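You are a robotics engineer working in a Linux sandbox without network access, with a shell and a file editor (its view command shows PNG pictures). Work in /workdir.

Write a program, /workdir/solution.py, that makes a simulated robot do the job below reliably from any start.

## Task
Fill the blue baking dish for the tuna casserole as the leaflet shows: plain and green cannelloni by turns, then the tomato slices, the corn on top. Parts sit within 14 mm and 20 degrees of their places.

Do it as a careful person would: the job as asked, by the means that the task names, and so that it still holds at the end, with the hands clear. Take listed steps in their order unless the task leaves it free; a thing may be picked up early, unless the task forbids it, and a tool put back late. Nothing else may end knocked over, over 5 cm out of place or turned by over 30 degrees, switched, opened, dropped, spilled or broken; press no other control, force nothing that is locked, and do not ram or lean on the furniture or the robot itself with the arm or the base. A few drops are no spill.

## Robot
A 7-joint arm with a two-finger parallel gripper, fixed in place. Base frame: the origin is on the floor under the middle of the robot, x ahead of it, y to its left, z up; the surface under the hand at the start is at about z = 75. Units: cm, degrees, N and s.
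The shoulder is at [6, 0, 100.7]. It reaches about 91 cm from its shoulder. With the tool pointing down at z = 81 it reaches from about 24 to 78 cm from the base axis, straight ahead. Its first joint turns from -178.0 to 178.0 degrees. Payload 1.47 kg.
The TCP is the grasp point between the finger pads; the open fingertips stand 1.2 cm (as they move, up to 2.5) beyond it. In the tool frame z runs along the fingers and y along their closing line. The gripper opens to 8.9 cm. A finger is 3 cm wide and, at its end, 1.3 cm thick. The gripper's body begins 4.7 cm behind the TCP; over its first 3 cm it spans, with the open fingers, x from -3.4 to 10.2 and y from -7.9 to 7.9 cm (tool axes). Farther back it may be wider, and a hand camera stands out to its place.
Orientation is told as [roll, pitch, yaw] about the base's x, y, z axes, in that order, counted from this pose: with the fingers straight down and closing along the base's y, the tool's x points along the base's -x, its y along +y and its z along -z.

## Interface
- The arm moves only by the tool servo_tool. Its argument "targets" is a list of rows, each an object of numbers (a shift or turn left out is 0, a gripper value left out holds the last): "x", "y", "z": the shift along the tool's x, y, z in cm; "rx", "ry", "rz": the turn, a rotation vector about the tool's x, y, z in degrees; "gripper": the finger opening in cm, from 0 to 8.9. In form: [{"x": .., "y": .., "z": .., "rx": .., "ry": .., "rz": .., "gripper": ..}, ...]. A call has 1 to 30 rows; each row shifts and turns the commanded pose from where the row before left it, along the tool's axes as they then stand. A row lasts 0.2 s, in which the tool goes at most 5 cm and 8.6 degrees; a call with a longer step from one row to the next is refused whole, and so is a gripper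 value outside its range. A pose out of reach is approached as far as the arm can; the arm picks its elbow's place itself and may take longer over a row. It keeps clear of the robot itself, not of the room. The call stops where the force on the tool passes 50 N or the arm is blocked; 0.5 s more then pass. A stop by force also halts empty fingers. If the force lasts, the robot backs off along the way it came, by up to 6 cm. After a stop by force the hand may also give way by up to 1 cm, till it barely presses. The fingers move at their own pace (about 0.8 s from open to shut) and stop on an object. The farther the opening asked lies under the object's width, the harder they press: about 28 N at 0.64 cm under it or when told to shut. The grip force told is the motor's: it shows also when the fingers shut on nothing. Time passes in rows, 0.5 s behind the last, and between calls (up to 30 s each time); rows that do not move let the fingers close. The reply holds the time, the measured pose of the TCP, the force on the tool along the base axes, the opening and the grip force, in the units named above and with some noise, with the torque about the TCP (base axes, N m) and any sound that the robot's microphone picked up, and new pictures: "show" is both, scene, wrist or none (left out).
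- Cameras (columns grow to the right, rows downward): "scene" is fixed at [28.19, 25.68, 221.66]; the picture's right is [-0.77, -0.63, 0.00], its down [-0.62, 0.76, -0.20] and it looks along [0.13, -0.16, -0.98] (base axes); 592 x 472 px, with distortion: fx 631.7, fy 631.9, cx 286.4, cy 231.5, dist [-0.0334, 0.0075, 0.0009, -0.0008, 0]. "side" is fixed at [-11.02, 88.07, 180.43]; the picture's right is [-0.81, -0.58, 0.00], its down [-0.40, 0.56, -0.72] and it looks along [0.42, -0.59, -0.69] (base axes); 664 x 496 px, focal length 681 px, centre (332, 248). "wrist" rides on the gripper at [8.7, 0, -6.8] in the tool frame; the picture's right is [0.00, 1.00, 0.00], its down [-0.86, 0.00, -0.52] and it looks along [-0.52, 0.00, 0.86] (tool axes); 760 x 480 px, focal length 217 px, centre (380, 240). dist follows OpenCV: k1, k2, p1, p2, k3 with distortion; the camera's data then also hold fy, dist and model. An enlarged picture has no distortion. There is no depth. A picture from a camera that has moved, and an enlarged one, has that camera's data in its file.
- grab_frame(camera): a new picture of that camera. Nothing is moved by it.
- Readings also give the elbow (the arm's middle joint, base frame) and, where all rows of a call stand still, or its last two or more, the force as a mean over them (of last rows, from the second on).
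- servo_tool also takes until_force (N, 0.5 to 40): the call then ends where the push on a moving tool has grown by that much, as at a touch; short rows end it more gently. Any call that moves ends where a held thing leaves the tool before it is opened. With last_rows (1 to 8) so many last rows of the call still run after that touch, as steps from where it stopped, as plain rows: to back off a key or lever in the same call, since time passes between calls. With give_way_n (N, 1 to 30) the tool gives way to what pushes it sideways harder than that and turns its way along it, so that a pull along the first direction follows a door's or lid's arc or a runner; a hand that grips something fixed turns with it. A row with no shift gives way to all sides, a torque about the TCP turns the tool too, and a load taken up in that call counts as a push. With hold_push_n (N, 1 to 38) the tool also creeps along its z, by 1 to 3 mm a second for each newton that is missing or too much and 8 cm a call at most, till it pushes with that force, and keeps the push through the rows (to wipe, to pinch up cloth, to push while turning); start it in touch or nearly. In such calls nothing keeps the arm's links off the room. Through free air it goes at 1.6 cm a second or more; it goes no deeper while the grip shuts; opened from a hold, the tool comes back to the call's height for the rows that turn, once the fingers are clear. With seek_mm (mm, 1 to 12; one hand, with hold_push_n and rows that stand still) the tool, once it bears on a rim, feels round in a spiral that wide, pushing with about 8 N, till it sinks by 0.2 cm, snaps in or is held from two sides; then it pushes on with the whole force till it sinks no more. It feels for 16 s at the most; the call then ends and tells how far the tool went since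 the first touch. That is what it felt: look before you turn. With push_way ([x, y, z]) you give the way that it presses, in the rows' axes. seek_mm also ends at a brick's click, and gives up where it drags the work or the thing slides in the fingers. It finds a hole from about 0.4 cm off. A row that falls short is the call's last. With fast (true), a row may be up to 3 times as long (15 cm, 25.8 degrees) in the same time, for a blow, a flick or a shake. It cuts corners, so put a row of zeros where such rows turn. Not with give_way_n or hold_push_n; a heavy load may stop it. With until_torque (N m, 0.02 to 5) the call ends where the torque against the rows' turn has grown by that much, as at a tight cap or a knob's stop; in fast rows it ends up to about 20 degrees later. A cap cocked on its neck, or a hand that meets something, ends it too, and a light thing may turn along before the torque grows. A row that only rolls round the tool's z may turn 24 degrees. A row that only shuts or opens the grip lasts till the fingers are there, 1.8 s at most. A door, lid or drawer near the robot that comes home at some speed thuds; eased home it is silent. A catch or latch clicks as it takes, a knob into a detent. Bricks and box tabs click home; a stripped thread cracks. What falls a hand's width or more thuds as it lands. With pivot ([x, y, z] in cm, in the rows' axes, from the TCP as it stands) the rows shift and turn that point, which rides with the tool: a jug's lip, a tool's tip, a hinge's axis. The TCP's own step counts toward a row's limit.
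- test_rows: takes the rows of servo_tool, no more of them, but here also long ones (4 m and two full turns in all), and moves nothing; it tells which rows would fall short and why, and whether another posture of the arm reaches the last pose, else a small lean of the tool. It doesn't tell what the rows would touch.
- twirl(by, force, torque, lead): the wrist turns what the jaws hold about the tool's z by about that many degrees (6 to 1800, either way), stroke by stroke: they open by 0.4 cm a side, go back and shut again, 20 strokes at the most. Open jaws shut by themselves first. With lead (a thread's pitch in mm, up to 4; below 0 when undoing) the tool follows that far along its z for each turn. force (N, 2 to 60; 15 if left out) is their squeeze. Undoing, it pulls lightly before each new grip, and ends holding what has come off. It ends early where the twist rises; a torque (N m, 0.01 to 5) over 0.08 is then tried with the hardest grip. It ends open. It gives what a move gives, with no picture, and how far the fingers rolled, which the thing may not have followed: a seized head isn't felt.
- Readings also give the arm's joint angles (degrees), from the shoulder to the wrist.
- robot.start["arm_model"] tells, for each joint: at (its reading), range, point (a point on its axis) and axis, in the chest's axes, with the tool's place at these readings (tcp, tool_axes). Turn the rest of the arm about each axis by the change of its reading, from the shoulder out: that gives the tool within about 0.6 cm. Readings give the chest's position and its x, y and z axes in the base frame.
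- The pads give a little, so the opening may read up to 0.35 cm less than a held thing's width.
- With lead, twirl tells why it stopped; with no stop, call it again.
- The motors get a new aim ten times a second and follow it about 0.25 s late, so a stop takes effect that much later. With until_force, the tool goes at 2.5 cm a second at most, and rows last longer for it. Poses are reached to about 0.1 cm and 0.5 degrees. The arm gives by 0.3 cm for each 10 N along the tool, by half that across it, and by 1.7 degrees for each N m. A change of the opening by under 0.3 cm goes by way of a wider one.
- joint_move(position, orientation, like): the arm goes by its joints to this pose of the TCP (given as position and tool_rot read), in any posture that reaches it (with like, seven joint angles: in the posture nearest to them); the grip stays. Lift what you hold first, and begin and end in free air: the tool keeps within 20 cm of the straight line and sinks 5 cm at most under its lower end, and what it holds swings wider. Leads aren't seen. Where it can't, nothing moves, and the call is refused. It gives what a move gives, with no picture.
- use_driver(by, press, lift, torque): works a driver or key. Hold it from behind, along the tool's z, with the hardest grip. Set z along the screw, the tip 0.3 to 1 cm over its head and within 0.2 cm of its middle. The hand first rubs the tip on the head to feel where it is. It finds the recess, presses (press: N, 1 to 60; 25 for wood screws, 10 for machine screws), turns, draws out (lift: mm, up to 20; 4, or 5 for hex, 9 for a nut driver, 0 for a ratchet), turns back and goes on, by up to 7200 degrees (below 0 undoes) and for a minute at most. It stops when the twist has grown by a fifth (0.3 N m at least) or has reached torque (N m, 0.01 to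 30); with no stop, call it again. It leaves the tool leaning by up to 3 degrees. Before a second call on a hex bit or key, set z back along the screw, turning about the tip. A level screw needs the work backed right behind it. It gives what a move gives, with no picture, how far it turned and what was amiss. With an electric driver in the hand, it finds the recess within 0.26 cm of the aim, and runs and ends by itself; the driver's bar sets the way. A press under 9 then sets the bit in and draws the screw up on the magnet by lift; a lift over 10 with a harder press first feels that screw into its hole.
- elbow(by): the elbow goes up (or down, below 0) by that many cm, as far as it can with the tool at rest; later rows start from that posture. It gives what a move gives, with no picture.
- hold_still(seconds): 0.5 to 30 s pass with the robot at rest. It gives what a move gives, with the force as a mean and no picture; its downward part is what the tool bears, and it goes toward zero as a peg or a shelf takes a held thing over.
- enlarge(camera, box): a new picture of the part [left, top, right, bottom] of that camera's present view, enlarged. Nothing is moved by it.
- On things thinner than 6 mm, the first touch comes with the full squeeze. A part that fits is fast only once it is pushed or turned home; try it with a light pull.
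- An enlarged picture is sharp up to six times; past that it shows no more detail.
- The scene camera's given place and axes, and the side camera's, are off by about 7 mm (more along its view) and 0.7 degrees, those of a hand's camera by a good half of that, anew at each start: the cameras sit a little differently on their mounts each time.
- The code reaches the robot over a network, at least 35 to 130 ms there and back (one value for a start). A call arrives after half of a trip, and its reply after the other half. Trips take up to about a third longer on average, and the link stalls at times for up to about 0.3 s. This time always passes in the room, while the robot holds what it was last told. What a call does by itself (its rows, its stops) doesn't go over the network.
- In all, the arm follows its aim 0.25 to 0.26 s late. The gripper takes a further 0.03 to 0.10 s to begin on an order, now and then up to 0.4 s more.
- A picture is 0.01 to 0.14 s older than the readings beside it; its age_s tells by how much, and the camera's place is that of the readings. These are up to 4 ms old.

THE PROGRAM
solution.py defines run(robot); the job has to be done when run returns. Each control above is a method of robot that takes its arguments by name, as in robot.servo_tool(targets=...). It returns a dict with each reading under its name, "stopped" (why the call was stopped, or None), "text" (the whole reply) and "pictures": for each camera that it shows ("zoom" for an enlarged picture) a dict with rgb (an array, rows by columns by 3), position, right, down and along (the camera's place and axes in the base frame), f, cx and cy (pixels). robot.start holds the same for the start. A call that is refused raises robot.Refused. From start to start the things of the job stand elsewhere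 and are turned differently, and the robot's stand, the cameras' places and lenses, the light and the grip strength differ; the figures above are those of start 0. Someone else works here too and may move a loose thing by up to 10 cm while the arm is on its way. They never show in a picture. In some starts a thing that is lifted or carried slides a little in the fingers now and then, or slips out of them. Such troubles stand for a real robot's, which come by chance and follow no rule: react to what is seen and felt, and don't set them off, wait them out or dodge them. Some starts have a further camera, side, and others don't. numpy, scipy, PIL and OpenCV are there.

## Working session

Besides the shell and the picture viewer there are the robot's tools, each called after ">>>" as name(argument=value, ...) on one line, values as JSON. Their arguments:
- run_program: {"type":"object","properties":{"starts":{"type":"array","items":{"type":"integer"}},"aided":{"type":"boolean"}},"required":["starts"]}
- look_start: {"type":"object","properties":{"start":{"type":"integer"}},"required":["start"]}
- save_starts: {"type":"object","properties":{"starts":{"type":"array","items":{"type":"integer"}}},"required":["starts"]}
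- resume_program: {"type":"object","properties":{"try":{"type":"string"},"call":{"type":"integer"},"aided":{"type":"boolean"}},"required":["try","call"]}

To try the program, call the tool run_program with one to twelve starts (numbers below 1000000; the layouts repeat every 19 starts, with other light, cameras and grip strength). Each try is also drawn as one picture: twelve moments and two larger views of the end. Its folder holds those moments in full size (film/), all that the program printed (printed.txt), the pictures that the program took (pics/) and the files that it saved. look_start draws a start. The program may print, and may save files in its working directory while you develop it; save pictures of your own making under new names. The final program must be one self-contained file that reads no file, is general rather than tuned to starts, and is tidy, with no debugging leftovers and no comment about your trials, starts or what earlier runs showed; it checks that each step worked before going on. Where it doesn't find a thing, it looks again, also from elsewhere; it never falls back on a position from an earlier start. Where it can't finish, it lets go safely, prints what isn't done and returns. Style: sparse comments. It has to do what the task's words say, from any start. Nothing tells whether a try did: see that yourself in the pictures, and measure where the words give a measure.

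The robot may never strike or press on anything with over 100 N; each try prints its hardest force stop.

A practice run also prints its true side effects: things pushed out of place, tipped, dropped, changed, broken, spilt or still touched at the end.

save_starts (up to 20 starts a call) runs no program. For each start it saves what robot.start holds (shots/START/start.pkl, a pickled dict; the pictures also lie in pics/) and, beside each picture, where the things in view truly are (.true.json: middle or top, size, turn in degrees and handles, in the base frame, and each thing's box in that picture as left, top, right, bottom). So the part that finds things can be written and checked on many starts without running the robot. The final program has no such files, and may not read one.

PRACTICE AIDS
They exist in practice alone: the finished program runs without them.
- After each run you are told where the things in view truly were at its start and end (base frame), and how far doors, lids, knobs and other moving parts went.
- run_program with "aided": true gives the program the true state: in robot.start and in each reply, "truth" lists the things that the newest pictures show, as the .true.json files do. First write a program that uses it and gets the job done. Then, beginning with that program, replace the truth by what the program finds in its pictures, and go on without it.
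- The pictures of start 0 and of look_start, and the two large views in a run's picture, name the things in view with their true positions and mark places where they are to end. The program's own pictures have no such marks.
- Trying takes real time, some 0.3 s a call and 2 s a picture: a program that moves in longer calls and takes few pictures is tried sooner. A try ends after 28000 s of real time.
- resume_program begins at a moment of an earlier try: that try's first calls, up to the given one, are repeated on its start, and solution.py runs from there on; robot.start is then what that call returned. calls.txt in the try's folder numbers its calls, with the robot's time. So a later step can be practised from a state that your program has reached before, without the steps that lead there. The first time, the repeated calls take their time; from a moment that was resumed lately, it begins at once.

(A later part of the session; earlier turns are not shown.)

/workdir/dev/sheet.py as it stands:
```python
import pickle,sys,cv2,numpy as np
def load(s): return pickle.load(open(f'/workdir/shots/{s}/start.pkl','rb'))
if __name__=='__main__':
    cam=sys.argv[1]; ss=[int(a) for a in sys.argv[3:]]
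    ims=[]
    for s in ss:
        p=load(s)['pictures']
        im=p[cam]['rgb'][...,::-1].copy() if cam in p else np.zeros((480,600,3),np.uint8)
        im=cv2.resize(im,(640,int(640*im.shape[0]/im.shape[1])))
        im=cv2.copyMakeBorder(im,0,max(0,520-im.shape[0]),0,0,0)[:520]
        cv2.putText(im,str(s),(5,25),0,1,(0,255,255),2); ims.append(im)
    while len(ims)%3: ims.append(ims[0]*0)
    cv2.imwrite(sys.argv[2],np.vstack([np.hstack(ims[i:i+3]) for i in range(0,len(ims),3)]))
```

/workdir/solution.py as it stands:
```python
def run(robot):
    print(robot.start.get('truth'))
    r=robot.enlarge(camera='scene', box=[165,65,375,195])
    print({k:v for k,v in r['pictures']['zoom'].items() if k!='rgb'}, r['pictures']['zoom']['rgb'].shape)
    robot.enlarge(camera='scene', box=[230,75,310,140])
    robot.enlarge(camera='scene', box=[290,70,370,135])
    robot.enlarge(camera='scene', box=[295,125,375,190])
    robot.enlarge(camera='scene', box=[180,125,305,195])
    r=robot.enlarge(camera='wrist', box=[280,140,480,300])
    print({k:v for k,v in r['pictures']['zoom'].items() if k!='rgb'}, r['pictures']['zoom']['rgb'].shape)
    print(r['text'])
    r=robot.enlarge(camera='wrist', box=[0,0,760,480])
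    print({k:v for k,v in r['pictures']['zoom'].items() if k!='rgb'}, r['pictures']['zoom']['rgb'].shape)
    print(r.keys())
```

>>> run_program(starts=[5], aided=true)

```text
start 5: the program ran to its end; ended at 1 s after 7 calls; force stops 0; side effects: none; picture: runs/003_start5/film.png
truly, at the start (base frame, cm): blue baking dish middle [47.4, -16.0, 78.1], turned -89.0 degrees; plain cannelloni middle [38.6, 22.8, 76.7], turned -40.0 degrees; spinach cannelloni middle [51.7, 16.1, 77.2], turned -89.0 degrees; plain cannelloni middle [27.3, 13.1, 76.2], turned -171.0 degrees; spinach cannelloni middle [51.9, 9.9, 77.2], turned -86.0 degrees; plain cannelloni middle [38.3, 3.3, 77.2], turned -87.0 degrees; spinach cannelloni middle [52.1, 3.7, 77.2], turned -88.0 degrees; tomato slice middle [29.6, -32.4, 76.1], turned -171.0 degrees; corn wheel middle [47.4, -36.4, 76.7], turned 108.0 degrees; tomato slice middle [39.7, -36.7, 76.3], turned 126.0 degrees; corn wheel middle [50.0, -53.5, 76.7], turned 58.0 degrees; tomato slice middle [28.5, -44.4, 76.2], turned 148.0 degrees; corn wheel middle [47.7, -44.2, 76.7], turned 93.0 degrees; tomato slice middle [40.0, -44.5, 76.3], turned 139.0 degrees; corn wheel middle [56.8, -45.0, 76.7], turned 25.0 degrees; tomato slice middle [30.9, -54.4, 76.3], turned 7.0 degrees
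truly, at the end (base frame, cm): blue baking dish middle [47.4, -16.0, 78.1], turned -89.0 degrees; plain cannelloni middle [38.6, 22.8, 76.7], turned -40.0 degrees; spinach cannelloni middle [51.7, 16.1, 77.2], turned -89.0 degrees; plain cannelloni middle [27.3, 13.1, 76.2], turned -171.0 degrees; spinach cannelloni middle [51.9, 9.9, 77.2], turned -86.0 degrees; plain cannelloni middle [38.3, 3.3, 77.2], turned -87.0 degrees; spinach cannelloni middle [52.1, 3.7, 77.2], turned -88.0 degrees; tomato slice middle [29.6, -32.4, 76.1], turned -171.0 degrees; corn wheel middle [47.4, -36.4, 76.7], turned 108.0 degrees; tomato slice middle [39.7, -36.7, 76.3], turned 126.0 degrees; corn wheel middle [50.0, -53.5, 76.7], turned 58.0 degrees; tomato slice middle [28.5, -44.4, 76.2], turned 148.0 degrees; corn wheel middle [47.7, -44.2, 76.7], turned 93.0 degrees; tomato slice middle [40.0, -44.5, 76.3], turned 139.0 degrees; corn wheel middle [56.8, -45.0, 76.7], turned 25.0 degrees; tomato slice middle [30.9, -54.4, 76.3], turned 7.0 degrees
 'centre': [51.9, 9.9, 77.2], 'size': [3.1, 10.5, 2.4], 'yaw': -86.0, 'tilt': 0, 'foot_top_z': [76.0, 78.4]}, {'name': 'plain cannelloni', 'centre': [38.3, 3.3, 77.2], 'size': [3.1, 10.5, 2.4], 'yaw': -87.0, 'tilt': 0, 'foot_top_z': [76.0, 78.4]}, {'name': 'spinach cannelloni', 'centre': [52.1, 3.7, 77.2], 'size': [3.1, 10.5, 2.4], 'yaw': -88.0, 'tilt': 0, 'foot_top_z': [76.0, 78.4]}, {'name': 'tomato slice', 'centre': [29.6, -32.4, 76.1], 'size': [5.2, 5.2, 1.0], 'yaw': -171.0, 'tilt': 15, 'foot_top_z': [74.9, 77.4]}, {'name': 'corn wheel', 'centre': [47.4, -36.4, 76.7], 'size': [4.2, 4.2, 1.8], 'yaw': 108.0, 'tilt': 0, 'foot_top_z': [75.8, 77.6]}, {'name': 'tomato slice', 'centre': [39.7, -36.7, 76.3], 'size': [5.2, 5.2, 1.0], 'yaw':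 126.0, 'tilt': 0, 'foot_top_z': [75.8, 76.8]}, {'name': 'corn wheel', 'centre': [50.0, -53.5, 76.7], 'size': [4.2, 4.2, 1.8], 'yaw': 58.0, 'tilt': 0, 'foot_top_z': [75.8, 77.6]}, {'name': 'tomato slice', 'centre': [28.5, -44.4, 76.2], 'size': [5.2, 5.2, 1.0], 'yaw': 148.0, 'tilt': 17, 'foot_top_z': [74.7, 77.8]}, {'name': 'corn wheel', 'centre': [47.7, -44.2, 76.7], 'size': [4.2, 4.2, 1.8], 'yaw': 93.0, 'tilt': 0, 'foot_top_z': [75.8, 77.6]}, {'name': 'tomato slice', 'centre': [40.0, -44.5, 76.3], 'size': [5.2, 5.2, 1.0], 'yaw': 139.0, 'tilt': 0, 'foot_top_z': [75.8, 76.8]}, {'name': 'corn wheel', 'centre': [56.8, -45.0, 76.7], 'size': [4.2, 4.2, 1.8], 'yaw': 25.0, 'tilt': 0, 'foot_top_z': [75.8, 77.6]}, {'name': 'tomato slice', 'centre': [30.9, -54.4, 76.3], 'size': [5.2, 5.2, 1.0], 'yaw': 7.0, 'tilt': 0, 'foot_top_z': [75.8, 76.8]}]
{'position': array([  2.73, -12.55, 217.58]), 'right': array([-0.0542, -0.9985,  0.    ]), 'down': array([-0.95  ,  0.0516, -0.3078]), 'along': array([ 0.3074, -0.0167, -0.9514]), 'f': 1774.6, 'cx': 341.9, 'cy': 524.0, 'age_s': 0.092} (476, 592, 3)
{'position': array([ 21.6 , -22.2 , 107.94]), 'right': array([-1.e-03,  1.e+00, -2.e-04]), 'down': array([0.8562, 0.0009, 0.5166]), 'along': array([ 5.166e-01,  3.000e-04, -8.562e-01]), 'f': 651.5, 'cx': 380.0, 'cy': 300.0, 'age_s': 0.023} (480, 760, 3)
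3.00 times; it has an f, cx and cy of its own
{'position': array([ 21.6 , -22.19, 107.94]), 'right': array([-1.1e-03,  1.0e+00, -2.0e-04]), 'down': array([0.8562, 0.0009, 0.5166]), 'along': array([ 5.166e-01,  4.000e-04, -8.562e-01]), 'f': 217.2, 'cx': 380.0, 'cy': 240.0, 'age_s': 0.017} (480, 760, 3)
dict_keys(['stopped', 'text', '1.00 times; it has an f, cx and cy of its own', 'truth', 'pictures'])
```

```bash
cd /workdir; ls -R runs/003_start5 | head -60; cat runs/003_start5/calls.txt; python3 -c "
import cv2,glob,numpy as np
f=sorted(glob.glob('runs/003_start5/pics/*zoom*.png'));print(f)
ims=[cv2.resize(cv2.imread(x),(760,600)) for x in f[:6]]
cv2.imwrite('view/a.png',np.vstack([np.hstack(ims[:2]),np.hstack(ims[2:4]),np.hstack(ims[4:6])]))"
```

```text
runs/003_start5:
calls.txt
film
film.png
pics
printed.txt
solution.py

runs/003_start5/film:
00_0s.png
01_0s.png
02_0s.png
03_0s.png
04_0s.png
05_0s.png
06_1s.png
07_1s.png
08_1s.png
09_1s.png
10_1s.png
11_1s.png

runs/003_start5/pics:
000_scene.json
000_scene.png
000_side.json
000_side.png
000_wrist.json
000_wrist.png
001_zoom.json
001_zoom.png
002_zoom.json
002_zoom.png
003_zoom.json
003_zoom.png
004_zoom.json
004_zoom.png
005_zoom.json
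005_zoom.png
006_zoom.json
006_zoom.png
007_zoom.json
007_zoom.png
1 0.2 s enlarge
2 0.3 s enlarge
3 0.5 s enlarge
4 0.7 s enlarge
5 0.8 s enlarge
6 1.0 s enlarge
7 1.1 s enlarge
['runs/003_start5/pics/001_zoom.png', 'runs/003_start5/pics/002_zoom.png', 'runs/003_start5/pics/003_zoom.png', 'runs/003_start5/pics/004_zoom.png', 'runs/003_start5/pics/005_zoom.png', 'runs/003_start5/pics/006_zoom.png', 'runs/003_start5/pics/007_zoom.png']
```

View /workdir/view/a.png

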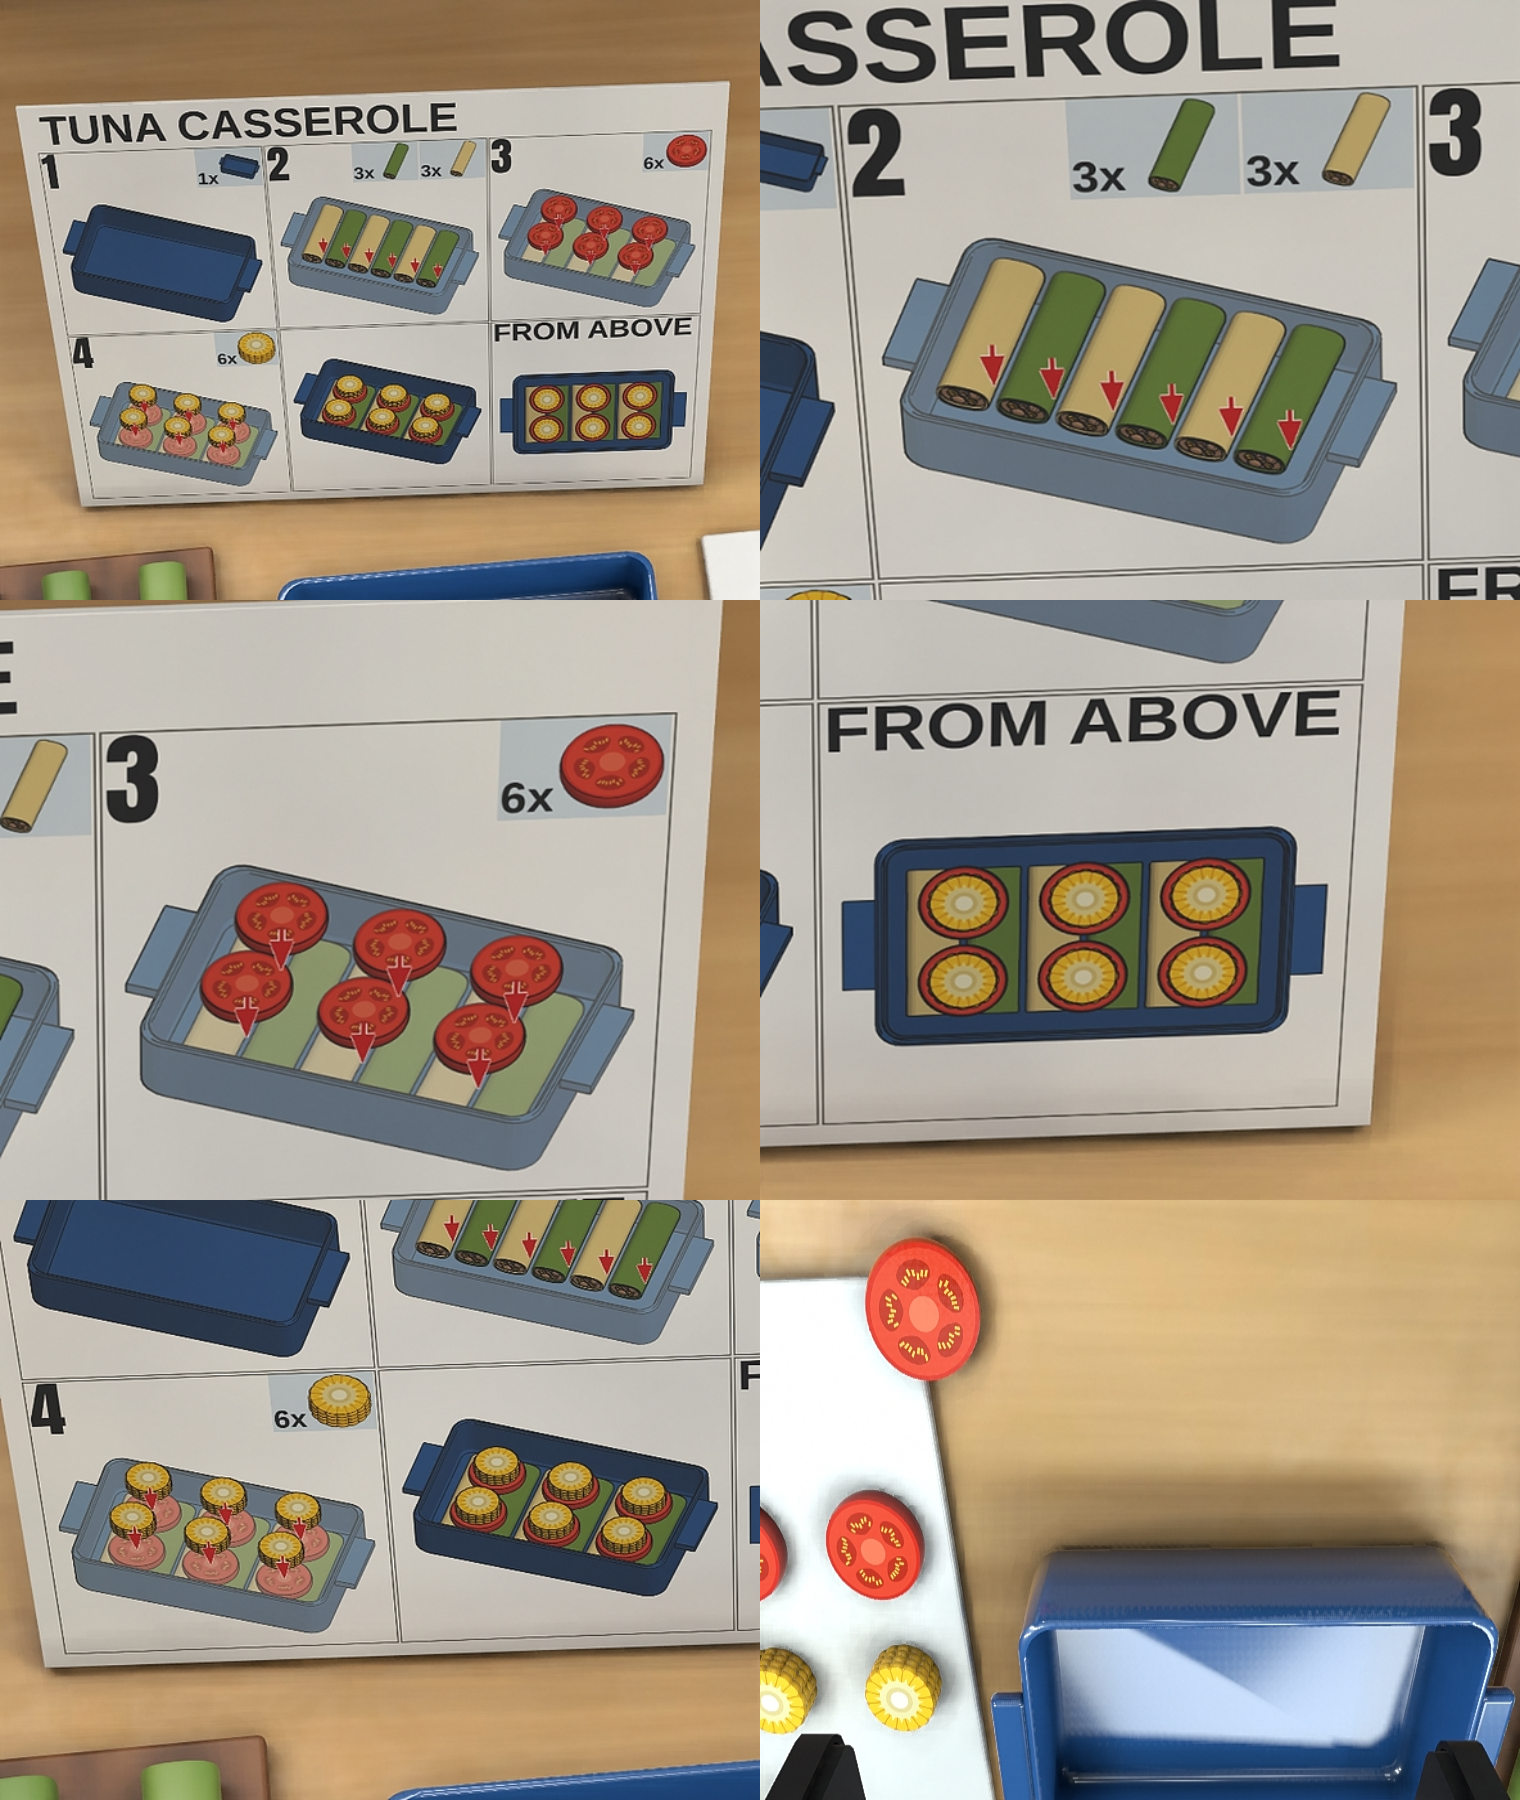

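View /workdir/runs/003_start5/film.png

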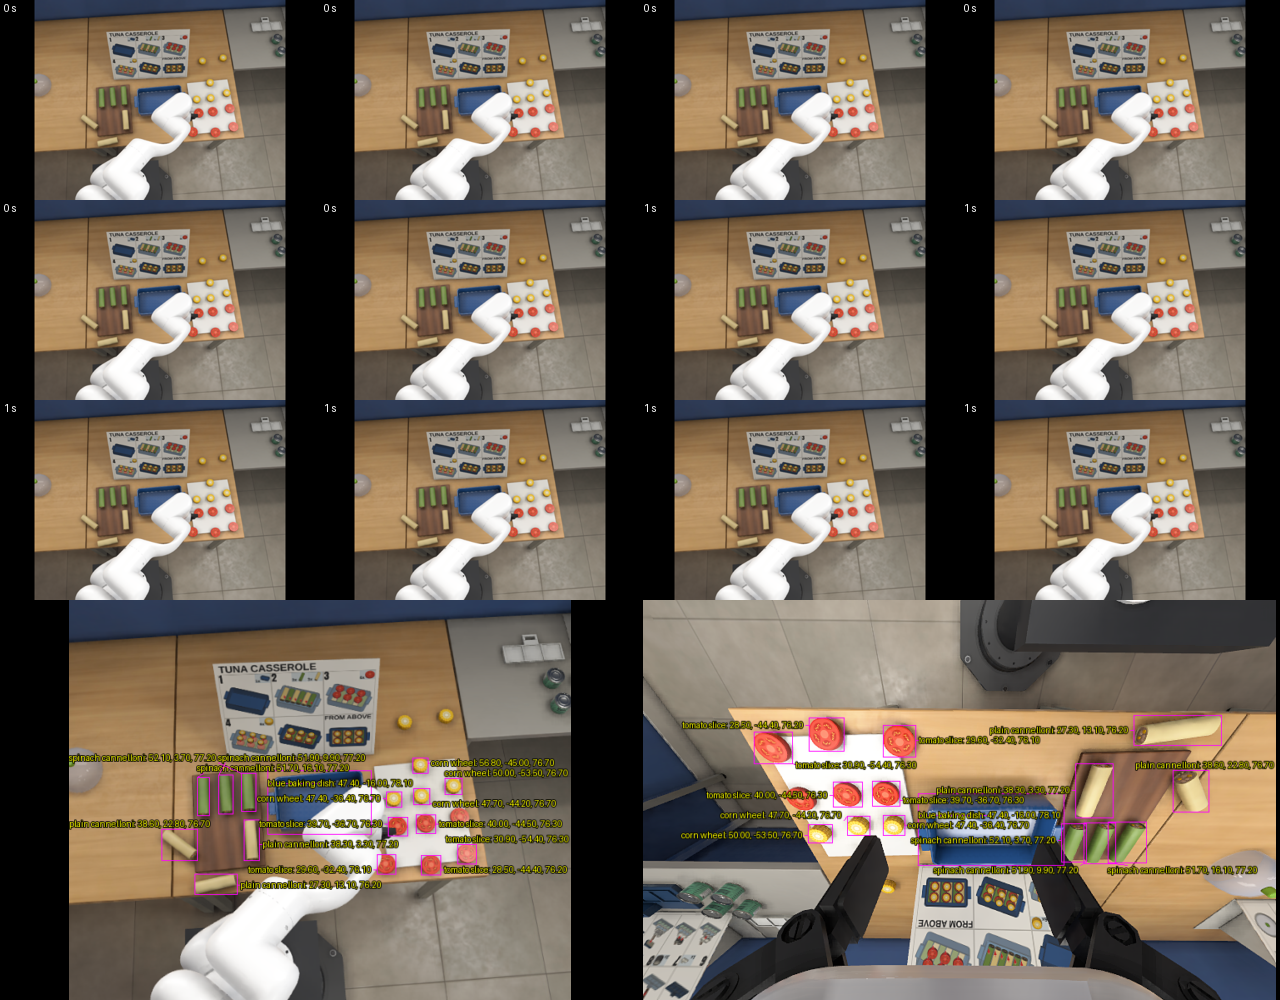

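```bash
cd /workdir; cat > dev/rect.py <<'E'
import cv2,numpy as np,json,sys
sys.path.insert(0,'dev')
im=cv2.imread('runs/003_start5/pics/004_zoom.png'); im=cv2.resize(im,(760,600),interpolation=cv2.INTER_CUBIC)
# panel corners (from the sheet)
src=np.float32([[819-760,704-600],[1361-760,685-600],[1337-760,1106-600],[823-760,1124-600]])
H=cv2.getPerspectiveTransform(src,np.float32([[0,0],[1000,0],[1000,1000],[0,1000]]))
o=cv2.warpPerspective(im,H,(1000,1000),flags=cv2.INTER_CUBIC)
b,g,r=[o[...,i].astype(int) for i in range(3)]
blue=(b-r>20)
ys,xs=np.nonzero(blue[200:900]); ys+=200
x0,x1=np.percentile(xs,[0.02,99.98]); y0,y1=np.percentile(ys,[0.02,99.98]); print(x0,x1,y0,y1)
x0-=2;x1+=2;y0-=3;y1+=3
sx=28/(x1-x0); sy=14.8/(y1-y0)
yel=((r-b>60)&(g-b>50)&(r>150)&(r-g<60)&(b<90))|((r>170)&(g>170)&(b>100))
red=(r-g>70)
n,l,st,c=cv2.connectedComponentsWithStats(cv2.morphologyEx(red.astype(np.uint8),cv2.MORPH_CLOSE,np.ones((3,3))))
for i in range(1,n):
    if st[i,4]>800:
        x,y,w,h,_=st[i]; print(round((x+w/2-(x0+x1)/2)*sx,2),round((y+h/2-(y0+y1)/2)*sy,2),round(w*sx,2),round(h*sy,2))
A=np.float32([[sx*40,0,600-(x0+x1)/2*sx*40],[0,sy*40,340-(y0+y1)/2*sy*40]])
o=cv2.warpAffine(o,A,(1200,680))
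for x in range(-14,15): cv2.line(o,(600+40*x,0),(600+40*x,25),(0,0,255)); cv2.putText(o,str(x),(590+40*x,40),0,.45,(0,0,255))
for x in (-8.75,-5.25,-1.75,1.75,5.25,8.75): cv2.rectangle(o,(int(600+40*(x-1.55)),340-210),(int(600+40*(x+1.55)),340+210),(255,255,0))
cv2.imwrite('view/a.png',o)
# the leaflet in all layouts
from sheet import load
ref=cv2.imread('runs/003_start5/pics/001_zoom.png')
sift=cv2.SIFT_create(); k0,d0=sift.detectAndCompute(cv2.resize(ref,None,fx=1,fy=1),None)
out=[]
for s in range(19):
    best=None
    for c,p in load(s)['pictures'].items():
        if c=='wrist': continue
        im=cv2.resize(p['rgb'][...,::-1],None,fx=2,fy=2,interpolation=cv2.INTER_CUBIC)
        k,d=sift.detectAndCompute(im,None)
        m=[a for a,b in cv2.BFMatcher().knnMatch(d0,d,k=2) if a.distance<.8*b.distance]
        if len(m)<8: continue
        H,inl=cv2.findHomography(np.float32([k[a.trainIdx].pt for a in m]),np.float32([k0[a.queryIdx].pt for a in m]),cv2.RANSAC,4)
        if H is not None and (best is None or inl.sum()>best[0]): best=(inl.sum(),cv2.warpPerspective(im,H,(592,476)))
    out.append(cv2.resize(best[1][60:410],(300,178)))
out.append(out[0]*0)
cv2.imwrite('view/b.png',np.vstack([np.hstack(out[i:i+5]) for i in range(0,20,5)]))
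E
python3 dev/rect.py
```

```text
41.0 955.0 321.0 807.0
-6.97 -2.77 4.85 4.87
0.02 -2.77 4.85 4.87
7.0 -2.78 4.85 4.9
-6.97 2.83 4.85 4.87
0.02 2.83 4.85 4.87
7.0 2.84 4.85 4.84
```

View /workdir/view/a.png

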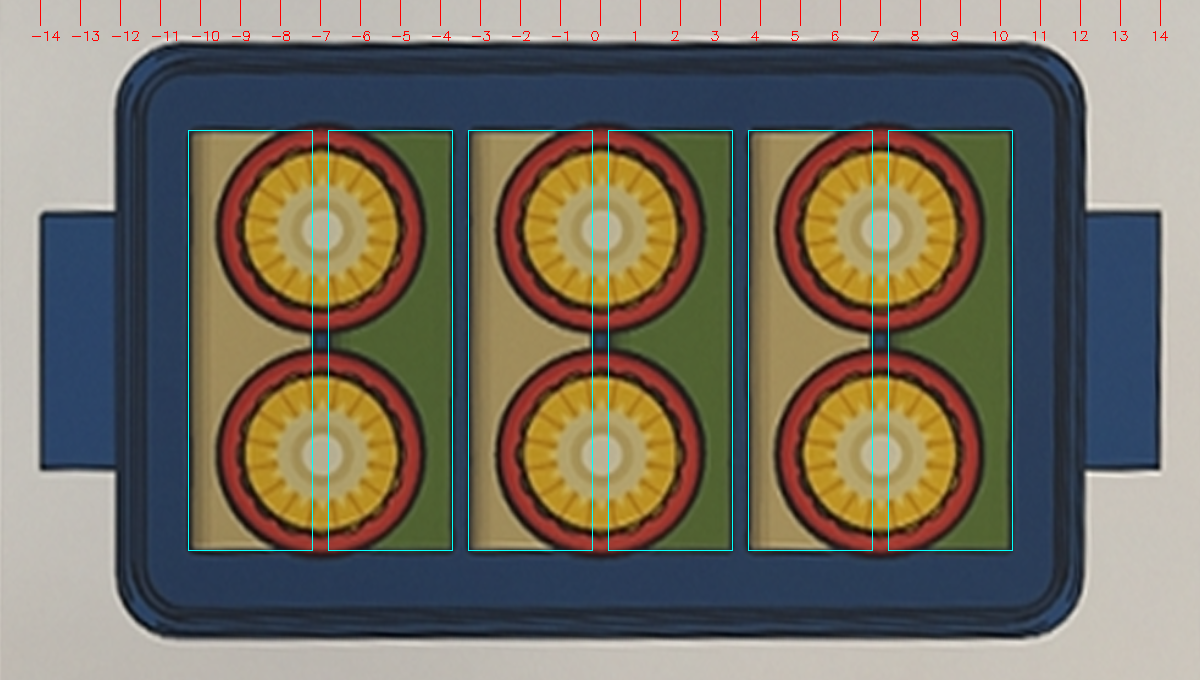

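View /workdir/view/b.png

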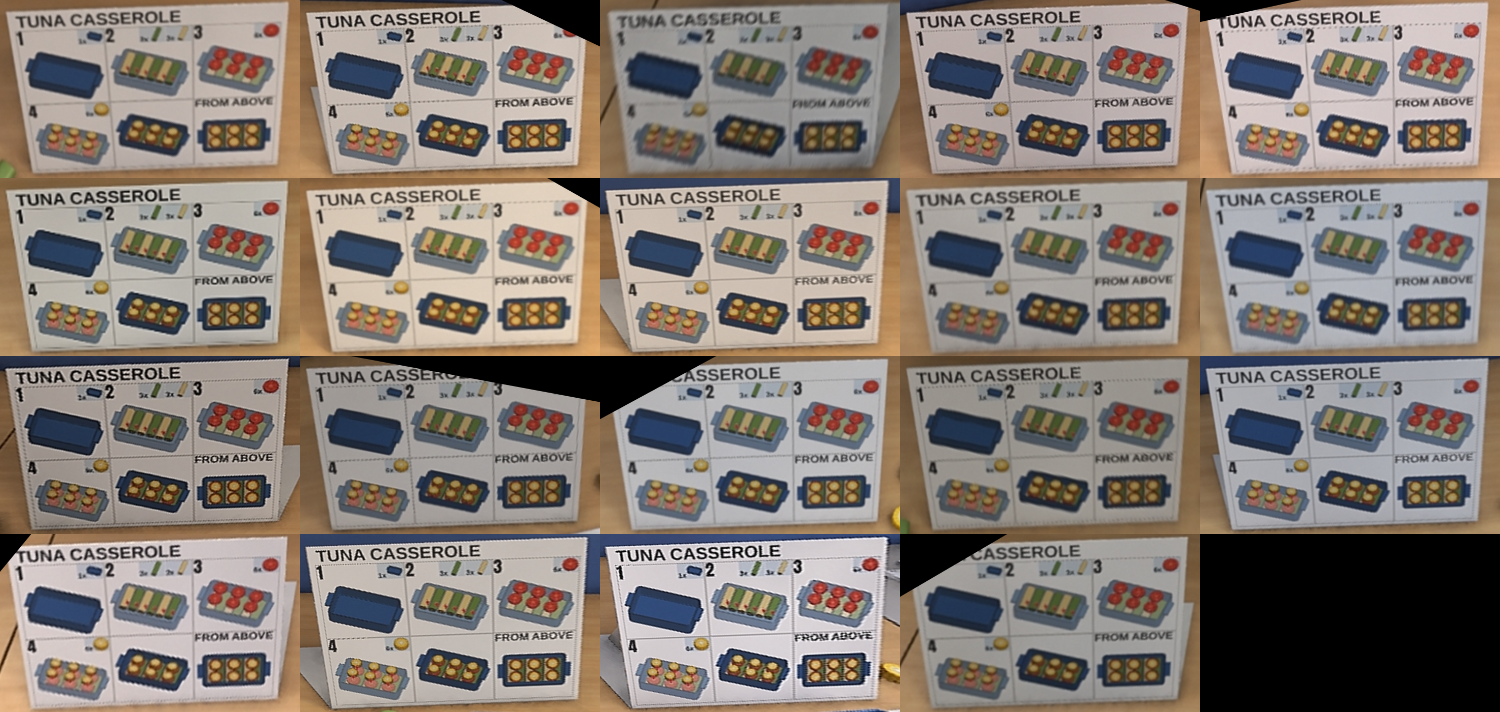

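```bash
cd /workdir; cat > dev/geo.py <<'E'
import numpy as np,cv2,json,glob,pickle
def load(s): return pickle.load(open(f'/workdir/shots/{s}/start.pkl','rb'))
def pic(path):
    p=json.load(open(path[:-4]+'.json'))
    for k in ('position','right','down','along','dist'):
        if k in p: p[k]=np.array(p[k],float)
    p['rgb']=cv2.imread(path)[...,::-1].copy(); return p
def axes(p): return np.array([p['right'],p['down'],p['along']],float)
def K(p): return np.array([[p['f'],0,p['cx']],[0,p.get('fy',p['f']),p['cy']],[0,0,1.]])
def proj(p,X):
    X=np.asarray(X,float); c=(X.reshape(-1,3)-p['position'])@axes(p).T
    uv,_=cv2.projectPoints(c,np.zeros(3),np.zeros(3),K(p),p.get('dist',np.zeros(5)))
    return uv.reshape(X.shape[:-1]+(2,))
def rays(p,uv):
    n=cv2.undistortPoints(np.asarray(uv,float).reshape(-1,1,2),K(p),p.get('dist',np.zeros(5))).reshape(-1,2)
    d=np.c_[n,np.ones(len(n))]@axes(p); return d/np.linalg.norm(d,axis=1)[:,None]
def onz(p,uv,z):
    d=rays(p,uv); return p['position']+d*((z-p['position'][2])/d[:,2])[:,None]
def tri(Os,Ds):
    A=0;b=0
    for o,d in zip(Os,Ds):
        M=np.eye(3)-np.outer(d,d); A=A+M; b=b+M@o
    return np.linalg.solve(A,b)
E
cat > dev/leaf.py <<'E'
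from geo import *
ref=cv2.imread('/workdir/runs/003_start5/pics/001_zoom.png')
sift=cv2.SIFT_create(); k0,d0=sift.detectAndCompute(ref,None)
C=np.float32([[16,107],[731,82],[704,485],[81,507]])*[592/760,476/600]
res={}
for s in range(19):
    O=[];D=[]
    for c,p in load(s)['pictures'].items():
        if c=='wrist': continue
        im=cv2.resize(p['rgb'][...,::-1],None,fx=2,fy=2,interpolation=cv2.INTER_CUBIC)
        k,d=sift.detectAndCompute(im,None)
        m=[a for a,b in cv2.BFMatcher().knnMatch(d0,d,k=2) if a.distance<.8*b.distance]
        if len(m)<8: continue
        H,inl=cv2.findHomography(np.float32([k0[a.queryIdx].pt for a in m]),np.float32([k[a.trainIdx].pt for a in m]),cv2.RANSAC,4)
        if H is None or inl.sum()<12: continue
        uv=cv2.perspectiveTransform(C[None].astype(np.float32),H)[0]/2
        O.append(p['position']);D.append(rays(p,uv))
    if len(O)==2:
        P=np.array([tri(O,[D[0][i],D[1][i]]) for i in range(4)])
        up=(P[0]+P[1]-P[2]-P[3])/2; w=(P[1]+P[2]-P[0]-P[3])/2
        print(s,'foot',np.round((P[2]+P[3])/2,1),'w %.1f h %.1f lean %.1f yaw %.0f top %.1f'%(np.linalg.norm(w),np.linalg.norm(up),np.degrees(np.arccos(up[2]/np.linalg.norm(up))),np.degrees(np.arctan2(w[1],w[0])),P[:2,2].mean()))
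        res[s]=P
pickle.dump(res,open('/workdir/dev/leaf.pkl','wb'))
E
cd dev; python3 leaf.py
cat > /workdir/dev/base.py <<'E'
import numpy as np, pickle
from scipy.spatial.transform import Rotation as Rot
R0=np.diag([-1.,1,-1])
def down(yaw,lean=0): return Rot.from_euler('z',yaw,degrees=True).as_matrix()@Rot.from_euler('y',lean,degrees=True).as_matrix()@R0
class Arm:
    def __init__(s,robot): s.r=robot; s.take(robot.start)
    def take(s,r):
        s.last=r; s.p=np.array(r['position'],float); s.R=Rot.from_euler('xyz',r['tool_rot'],degrees=True).as_matrix()@R0; return r
    def go(s,p,R=None,grip=None,step=4.8,rest=0,**kw):
        R=s.R if R is None else R
        p=np.array(p,float); rv=Rot.from_matrix(s.R.T@R).as_rotvec(degrees=True)
        n=max(1,int(np.ceil(max(np.linalg.norm(p-s.p)/step,np.linalg.norm(rv)/8.4))))
        rows=[];Rc=s.R
        for i in range(n):
            d=Rc.T@(p-s.p)/n
            row=dict(zip(['x','y','z','rx','ry','rz'],map(float,[*d,*(rv/n)])))
            if grip is not None: row['gripper']=float(grip)
            rows.append(row); Rc=Rc@Rot.from_rotvec(rv/n,degrees=True).as_matrix()
        rows+=[{'x':0}]*rest
        for i in range(0,len(rows),30): r=s.take(s.r.servo_tool(targets=rows[i:i+30],**kw))
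        return r
    def grip(s,w): return s.take(s.r.servo_tool(targets=[{'gripper':float(w)}]))
    def say(s,t=''):
        r=s.last; print(t,r['clock'],r['position'],r['tool_rot'],r['ft_force'],r['opening'],r['grasp_force'],r['joint angles'],r['stopped'])
def proj(p,X):
    c=np.array([p['right'],p['down'],p['along']])@(np.array(X)-p['position']); return np.array([p['cx'],p['cy']])+p['f']*c[:2]/c[2]
E
cd /workdir; cat dev/base.py > solution.py; cat >> solution.py <<'E'
def run(robot):
    a=Arm(robot); side=robot.start['pictures']['side']
    # gripper profile, seen level-on by the side camera
    P=np.array([40.,-5,105])
    v=P-side['position']; v/=np.linalg.norm(v)
    y=np.cross([0,0,1],v); y/=np.linalg.norm(y)
    x=v; z=np.cross(x,y)
    if z[2]>0: y=-y; z=-z
    R=np.c_[x,y,z]
    r=robot.joint_move(position=P.tolist(),orientation=Rot.from_matrix(R@R0.T).as_euler('xyz',degrees=True).tolist()); a.take(r); a.say('jm')
    for w in (8.9,7,5.2,3.1,0):
        a.grip(w); a.say()
        u=proj(side,a.p-a.R[:,2]*3)
        robot.enlarge(camera='side',box=[int(u[0]-66),int(u[1]-50),int(u[0]+66),int(u[1]+50)])
        robot.grab_frame(camera='wrist')
    R2=np.c_[y,-x,z]
    a.go(P,R2); a.say()
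    robot.enlarge(camera='side',box=[int(u[0]-100),int(u[1]-100),int(u[0]+100),int(u[1]+50)])
    a.go(P,down(-90)); a.say()
    # fingertip reach on the bare table
    for w in (8.9,7,5.2,4.2,3.1,0):
        a.go([33,-10,80],down(-90),grip=w,rest=3); a.say('over')
        a.go([33,-10,75],until_force=3,step=0.25); a.say('touch %s'%w)
        a.take(robot.hold_still(seconds=0.5)); a.say()
        a.go([33,-10,80])
    print(a.last['text'])
E
```

```text
0 foot [65.9  6.6 74.9] w 42.2 h 30.1 lean 30.5 yaw -89 top 100.9
1 foot [38.9 61.8 76.2] w 41.4 h 28.9 lean 40.4 yaw -44 top 98.2
2 foot [60.9 -6.3 76.1] w 42.2 h 29.9 lean 31.0 yaw -99 top 101.7
3 foot [64.3  6.4 78.8] w 40.6 h 29.0 lean 30.9 yaw -100 top 103.7
4 foot [52.4 44.5 75.9] w 42.1 h 30.2 lean 29.6 yaw -43 top 102.1
5 foot [ 61.7 -12.3  75.8] w 41.9 h 30.1 lean 29.8 yaw -91 top 101.9
6 foot [44.2 58.3 75.4] w 41.7 h 30.1 lean 29.2 yaw -43 top 101.8
7 foot [68.  11.3 74.3] w 43.0 h 30.4 lean 29.5 yaw -86 top 100.8
8 foot [64.  -3.3 75.1] w 42.0 h 30.6 lean 29.2 yaw -87 top 101.8
9 foot [45.1 56.1 75.7] w 42.4 h 30.1 lean 30.1 yaw -42 top 101.7
10 foot [44.  55.2 74.2] w 43.0 h 30.4 lean 30.2 yaw -44 top 100.5
11 foot [ 65.3 -17.1  76.2] w 41.6 h 29.7 lean 31.0 yaw -102 top 101.7
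12 foot [67.7 22.8 74.1] w 42.6 h 30.5 lean 30.0 yaw -92 top 100.5
13 foot [46.5 61.3 75.3] w 42.9 h 30.1 lean 30.7 yaw -43 top 101.1
14 foot [67.3  2.9 76.1] w 41.7 h 30.2 lean 29.6 yaw -98 top 102.4
15 foot [47.1 67.5 76.7] w 41.5 h 29.9 lean 29.5 yaw -45 top 102.7
16 foot [67.1  8.3 74.6] w 42.3 h 30.6 lean 29.6 yaw -86 top 101.2
17 foot [59.2 -8.8 74.2] w 42.5 h 30.3 lean 29.8 yaw -91 top 100.6
18 foot [44.  50.2 77.5] w 41.3 h 29.5 lean 30.0 yaw -39 top 103.1
```

>>> run_program(starts=[2])

```text
start 2: the program crashed; ended at 12 s after 18 calls; force stops 0; side effects: none; picture: runs/004_start2/film.png
truly, at the start (base frame, cm): blue baking dish middle [48.5, -14.8, 78.1], turned -89.0 degrees; plain cannelloni middle [34.0, 21.5, 77.2], turned 4.0 degrees; spinach cannelloni middle [53.8, 22.4, 77.1], turned -142.0 degrees; plain cannelloni middle [35.4, 12.5, 77.2], turned -90.0 degrees; spinach cannelloni middle [49.2, 12.2, 77.2], turned -89.0 degrees; plain cannelloni middle [32.5, -2.4, 76.2], turned 98.0 degrees; spinach cannelloni middle [49.0, 6.0, 77.2], turned -91.0 degrees; tomato slice middle [28.0, -34.3, 76.0], turned -22.0 degrees; corn wheel middle [34.7, -13.3, 75.9], turned -149.0 degrees; tomato slice middle [40.7, -36.6, 76.3], turned 124.0 degrees; corn wheel middle [72.7, -53.5, 75.9], turned -123.0 degrees; tomato slice middle [33.4, -44.4, 76.3], turned 144.0 degrees; corn wheel middle [67.2, -33.8, 75.9], turned 9.0 degrees; tomato slice middle [42.1, -45.2, 76.3], turned -120.0 degrees; corn wheel middle [74.5, -38.7, 75.9], turned -169.0 degrees; tomato slice middle [27.9, -53.9, 76.0], turned -4.0 degrees
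truly, at the end (base frame, cm): blue baking dish middle [48.5, -14.8, 78.1], turned -89.0 degrees; plain cannelloni middle [34.0, 21.5, 77.2], turned 4.0 degrees; spinach cannelloni middle [53.8, 22.4, 77.1], turned -142.0 degrees; plain cannelloni middle [35.4, 12.5, 77.2], turned -90.0 degrees; spinach cannelloni middle [49.2, 12.2, 77.2], turned -89.0 degrees; plain cannelloni middle [32.5, -2.4, 76.2], turned 98.0 degrees; spinach cannelloni middle [49.0, 6.0, 77.2], turned -91.0 degrees; tomato slice middle [28.0, -34.3, 76.0], turned -22.0 degrees; corn wheel middle [34.7, -13.3, 75.9], turned -149.0 degrees; tomato slice middle [40.7, -36.6, 76.3], turned 124.0 degrees; corn wheel middle [72.7, -53.5, 75.9], turned -123.0 degrees; tomato slice middle [33.4, -44.4, 76.3], turned 144.0 degrees; corn wheel middle [67.2, -33.8, 75.9], turned 9.0 degrees; tomato slice middle [42.1, -45.2, 76.3], turned -120.0 degrees; corn wheel middle [74.5, -38.7, 75.9], turned -169.0 degrees; tomato slice middle [27.9, -53.9, 76.0], turned -4.0 degrees
jm 2.4 [39.99, -5.0, 104.93] [-0.2, -21.4, -115.2] [0.5, -0.4, -0.3] 8.86 0.1 [-11.5, -19.6, 13.6, 123.1, -14.6, 86.0, -61.6] None
 3.2 [39.98, -4.98, 104.97] [-0.1, -21.4, -115.1] [0.2, 0.4, 0.7] 8.86 0.1 [-11.4, -19.7, 13.5, 123.1, -14.6, 86.0, -61.7] None
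 4.7 [39.99, -4.98, 104.96] [-0.1, -21.4, -115.1] [-0.5, -0.3, -0.8] 7.0 0.1 [-11.4, -19.7, 13.5, 123.1, -14.6, 86.0, -61.7] None
 6.2 [39.99, -4.98, 104.97] [-0.1, -21.4, -115.1] [0.6, -0.1, 0.0] 5.2 0.0 [-11.4, -19.7, 13.5, 123.1, -14.6, 86.0, -61.7] None
 7.7 [39.99, -4.98, 104.97] [-0.1, -21.4, -115.1] [-0.5, 0.2, -0.2] 3.1 0.1 [-11.4, -19.7, 13.5, 123.1, -14.6, 86.0, -61.7] None
 9.2 [39.99, -4.98, 104.97] [-0.1, -21.4, -115.1] [-0.1, -1.2, 0.5] 0.01 23.1 [-11.4, -19.7, 13.5, 123.1, -14.6, 86.0, -61.7] None
 12.3 [39.95, -5.06, 104.97] [21.1, 0.3, 154.4] [0.7, 0.0, -1.0] 0.01 23.0 [-24.0, -21.6, 23.7, 123.6, -11.1, 84.6, 25.0] None
Traceback (most recent call last):
  File "solution.py", line 44, in run
    robot.enlarge(camera='side',box=[int(u[0]-100),int(u[1]-100),int(u[0]+100),int(u[1]+50)])
    ~~~~~~~~~~~~~^^^^^^^^^^^^^^^^^^^^^^^^^^^^^^^^^^^^^^^^^^^^^^^^^^^^^^^^^^^^^^^^^^^^^^^^^^^^
Refused: -21 is not a number from 0 to 496
```

```bash
cd /workdir; cat > dev/grip.py <<'E'
from geo import *
from scipy.spatial.transform import Rotation as Rot
R=Rot.from_euler('xyz',[-0.1,-21.4,-115.1],degrees=True).as_matrix()@np.diag([-1.,1,-1]); P=np.array([39.99,-4.98,104.97])
out=[]
for f in sorted(glob.glob('/workdir/runs/004_start2/pics/*zoom.png'))[:5]:
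    p=pic(f); S=32
    yy,zz=np.meshgrid(np.arange(-10*S,10*S)/S,np.arange(-10*S,4*S)/S)
    X=P+yy[...,None]*R[:,1]+zz[...,None]*R[:,2]
    uv=proj(p,X).astype(np.float32); o=cv2.remap(p['rgb'],uv[...,0],uv[...,1],cv2.INTER_CUBIC)
    o=(255*(o/255.)**.55).astype(np.uint8)[...,::-1].copy()
    for k in range(-10,10): 
        for j in range(-10,4): cv2.circle(o,((k+10)*S,(j+10)*S),2 if k%5==0 and j%5==0 else 1,(0,0,255),-1)
    out.append(o)
w=cv2.imread(sorted(glob.glob('/workdir/runs/004_start2/pics/*wrist.png'))[4]); out.append(cv2.resize(w,out[0].shape[1::-1]))
cv2.imwrite('/workdir/view/a.png',np.vstack([np.hstack(out[i:i+2]) for i in range(0,6,2)]))
E
cd dev; python3 grip.py
```

```text
(no output)
```

View /workdir/view/a.png

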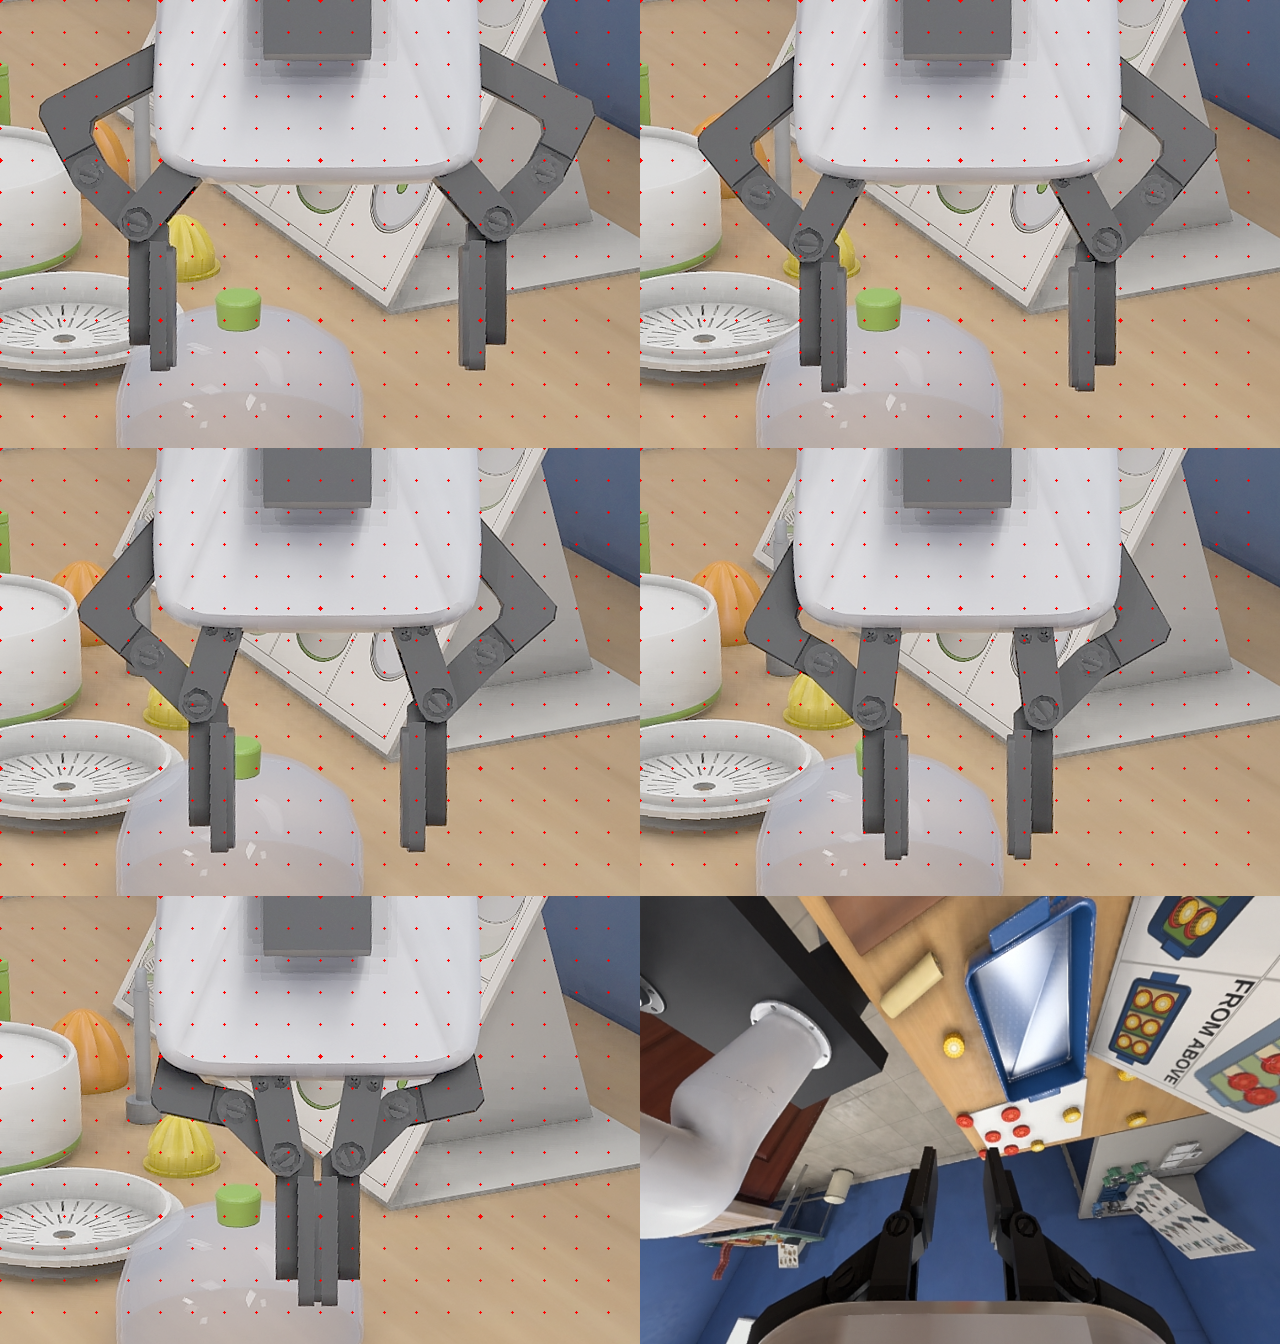

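```bash
cd /workdir; cat dev/base.py > solution.py; cat >> solution.py <<'E'
def ext(w): return np.sqrt(5.5**2-(w/2-.9)**2)-3.004
def near(y,ref): return ref+(y-ref+90)%180-90
def run(robot):
    a=Arm(robot); T=robot.start['truth']
    dish=T[0]; D=np.array(dish['centre']); dy=dish['yaw']; ex=np.array([np.cos(np.radians(dy)),np.sin(np.radians(dy)),0]); ey=np.cross([0,0,1],ex)
    a.go([38,-10,100],down(-90)); a.go([38,0,95],down(-180)); a.say()
    for w in (8.9,5.2,3.1):
        a.go([35,4,79],grip=w,rest=3)
        a.go([35,4,75],until_force=3,step=0.25); a.say('touch %s %.2f'%(w,a.p[2]-ext(w)))
        a.go([35,4,79])
    a.go([35,4,90]); a.go([D[0],D[1],90],down(dy-90)); a.go([D[0],D[1],80]); a.go([D[0],D[1],75],until_force=3,step=.25); a.say('floor %.2f'%(a.p[2]-ext(3.1)))
    a.go([D[0],D[1],92])
    pl=[t for t in T if t['name'].startswith('plain')]; gr=[t for t in T if t['name'].startswith('spin')]
    def truth(): 
        for t in a.last['truth']:
            d=np.array(t['centre'])-D
            if abs(d@ex)<13 and abs(d@ey)<8: print('   ',t['name'][:6],np.round([d@ex,d@ey,t['centre'][2]],2),t['yaw']-dy,t['tilt'])
    for k in range(6):
        t=(pl if k%2==0 else gr)[k//2]; c=np.array(t['centre']); az=np.degrees(np.arctan2(c[1],c[0]-6))
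        yaw=near(t['yaw']+90,az-180)
        a.go([c[0],c[1],88],down(yaw),grip=5,show='wrist')
        if k<2: robot.enlarge(camera='wrist',box=[220,120,540,320])
        a.go([c[0],c[1],c[2]-.45+ext(3.1)],step=2.5); a.say('at')
        a.grip(2.4); a.say('grip')
        a.go([c[0],c[1],88])
        x=-8.75+3.5*k; x=np.clip(x,-8.3,8.3); p=D+ex*x
        a.go([p[0],p[1],88],down(near(dy+90,-180)),show='wrist'); a.say('over')
        print([ (u['name'],u['centre'],u['yaw'],u['tilt']) for u in a.last['truth'] if u['centre'][2]>82])
        a.go([p[0],p[1],83]); a.go([p[0],p[1],77.5+ext(3.1)-(1 if k==0 else 0)],until_force=2,step=.3); a.say('down tip %.2f'%(a.p[2]-ext(3.1)))
        a.grip(3.6); a.say('open')
        a.go([p[0],p[1],88],show='wrist'); truth()
    robot.enlarge(camera='wrist',box=[220,120,540,320])
    tm=[t for t in T if t['name'].startswith('tom')]; co=[t for t in T if t['name'].startswith('corn')]
    for L,w,h,z in ((tm[:3],5.2,1.0,77.95),(co[:2],4.2,1.8,78.95)):
      for k,t in enumerate(L):
        c=np.array(t['centre']); az=np.degrees(np.arctan2(c[1],c[0]-6))
        a.go([c[0],c[1],88],down(az-180),grip=w+1.6,show='wrist')
        if k<1: robot.enlarge(camera='wrist',box=[280,150,480,300])
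        a.go([c[0],c[1],c[2]-h/2+.25+ext(w)],step=2.5); a.say('at')
        a.grip(w-.7); a.say('grip')
        a.go([c[0],c[1],88])
        p=D+ex*(-7,7,0)[k]+ey*2.8
        a.go([p[0],p[1],88],down(near(dy+90,-180)),show='wrist'); a.say('over')
        print([ (u['name'],u['centre'],u['yaw'],u['tilt']) for u in a.last['truth'] if u['centre'][2]>82])
        a.go([p[0],p[1],83]); a.go([p[0],p[1],z+ext(w)-.5],until_force=2,step=.3); a.say('down tip %.2f'%(a.p[2]-ext(w)))
        a.grip(w+.5); a.say('open')
        a.go([p[0],p[1],88],show='wrist'); truth()
    a.go([D[0]-8,D[1],95],show='wrist')
E
```

```text
(no output)
```

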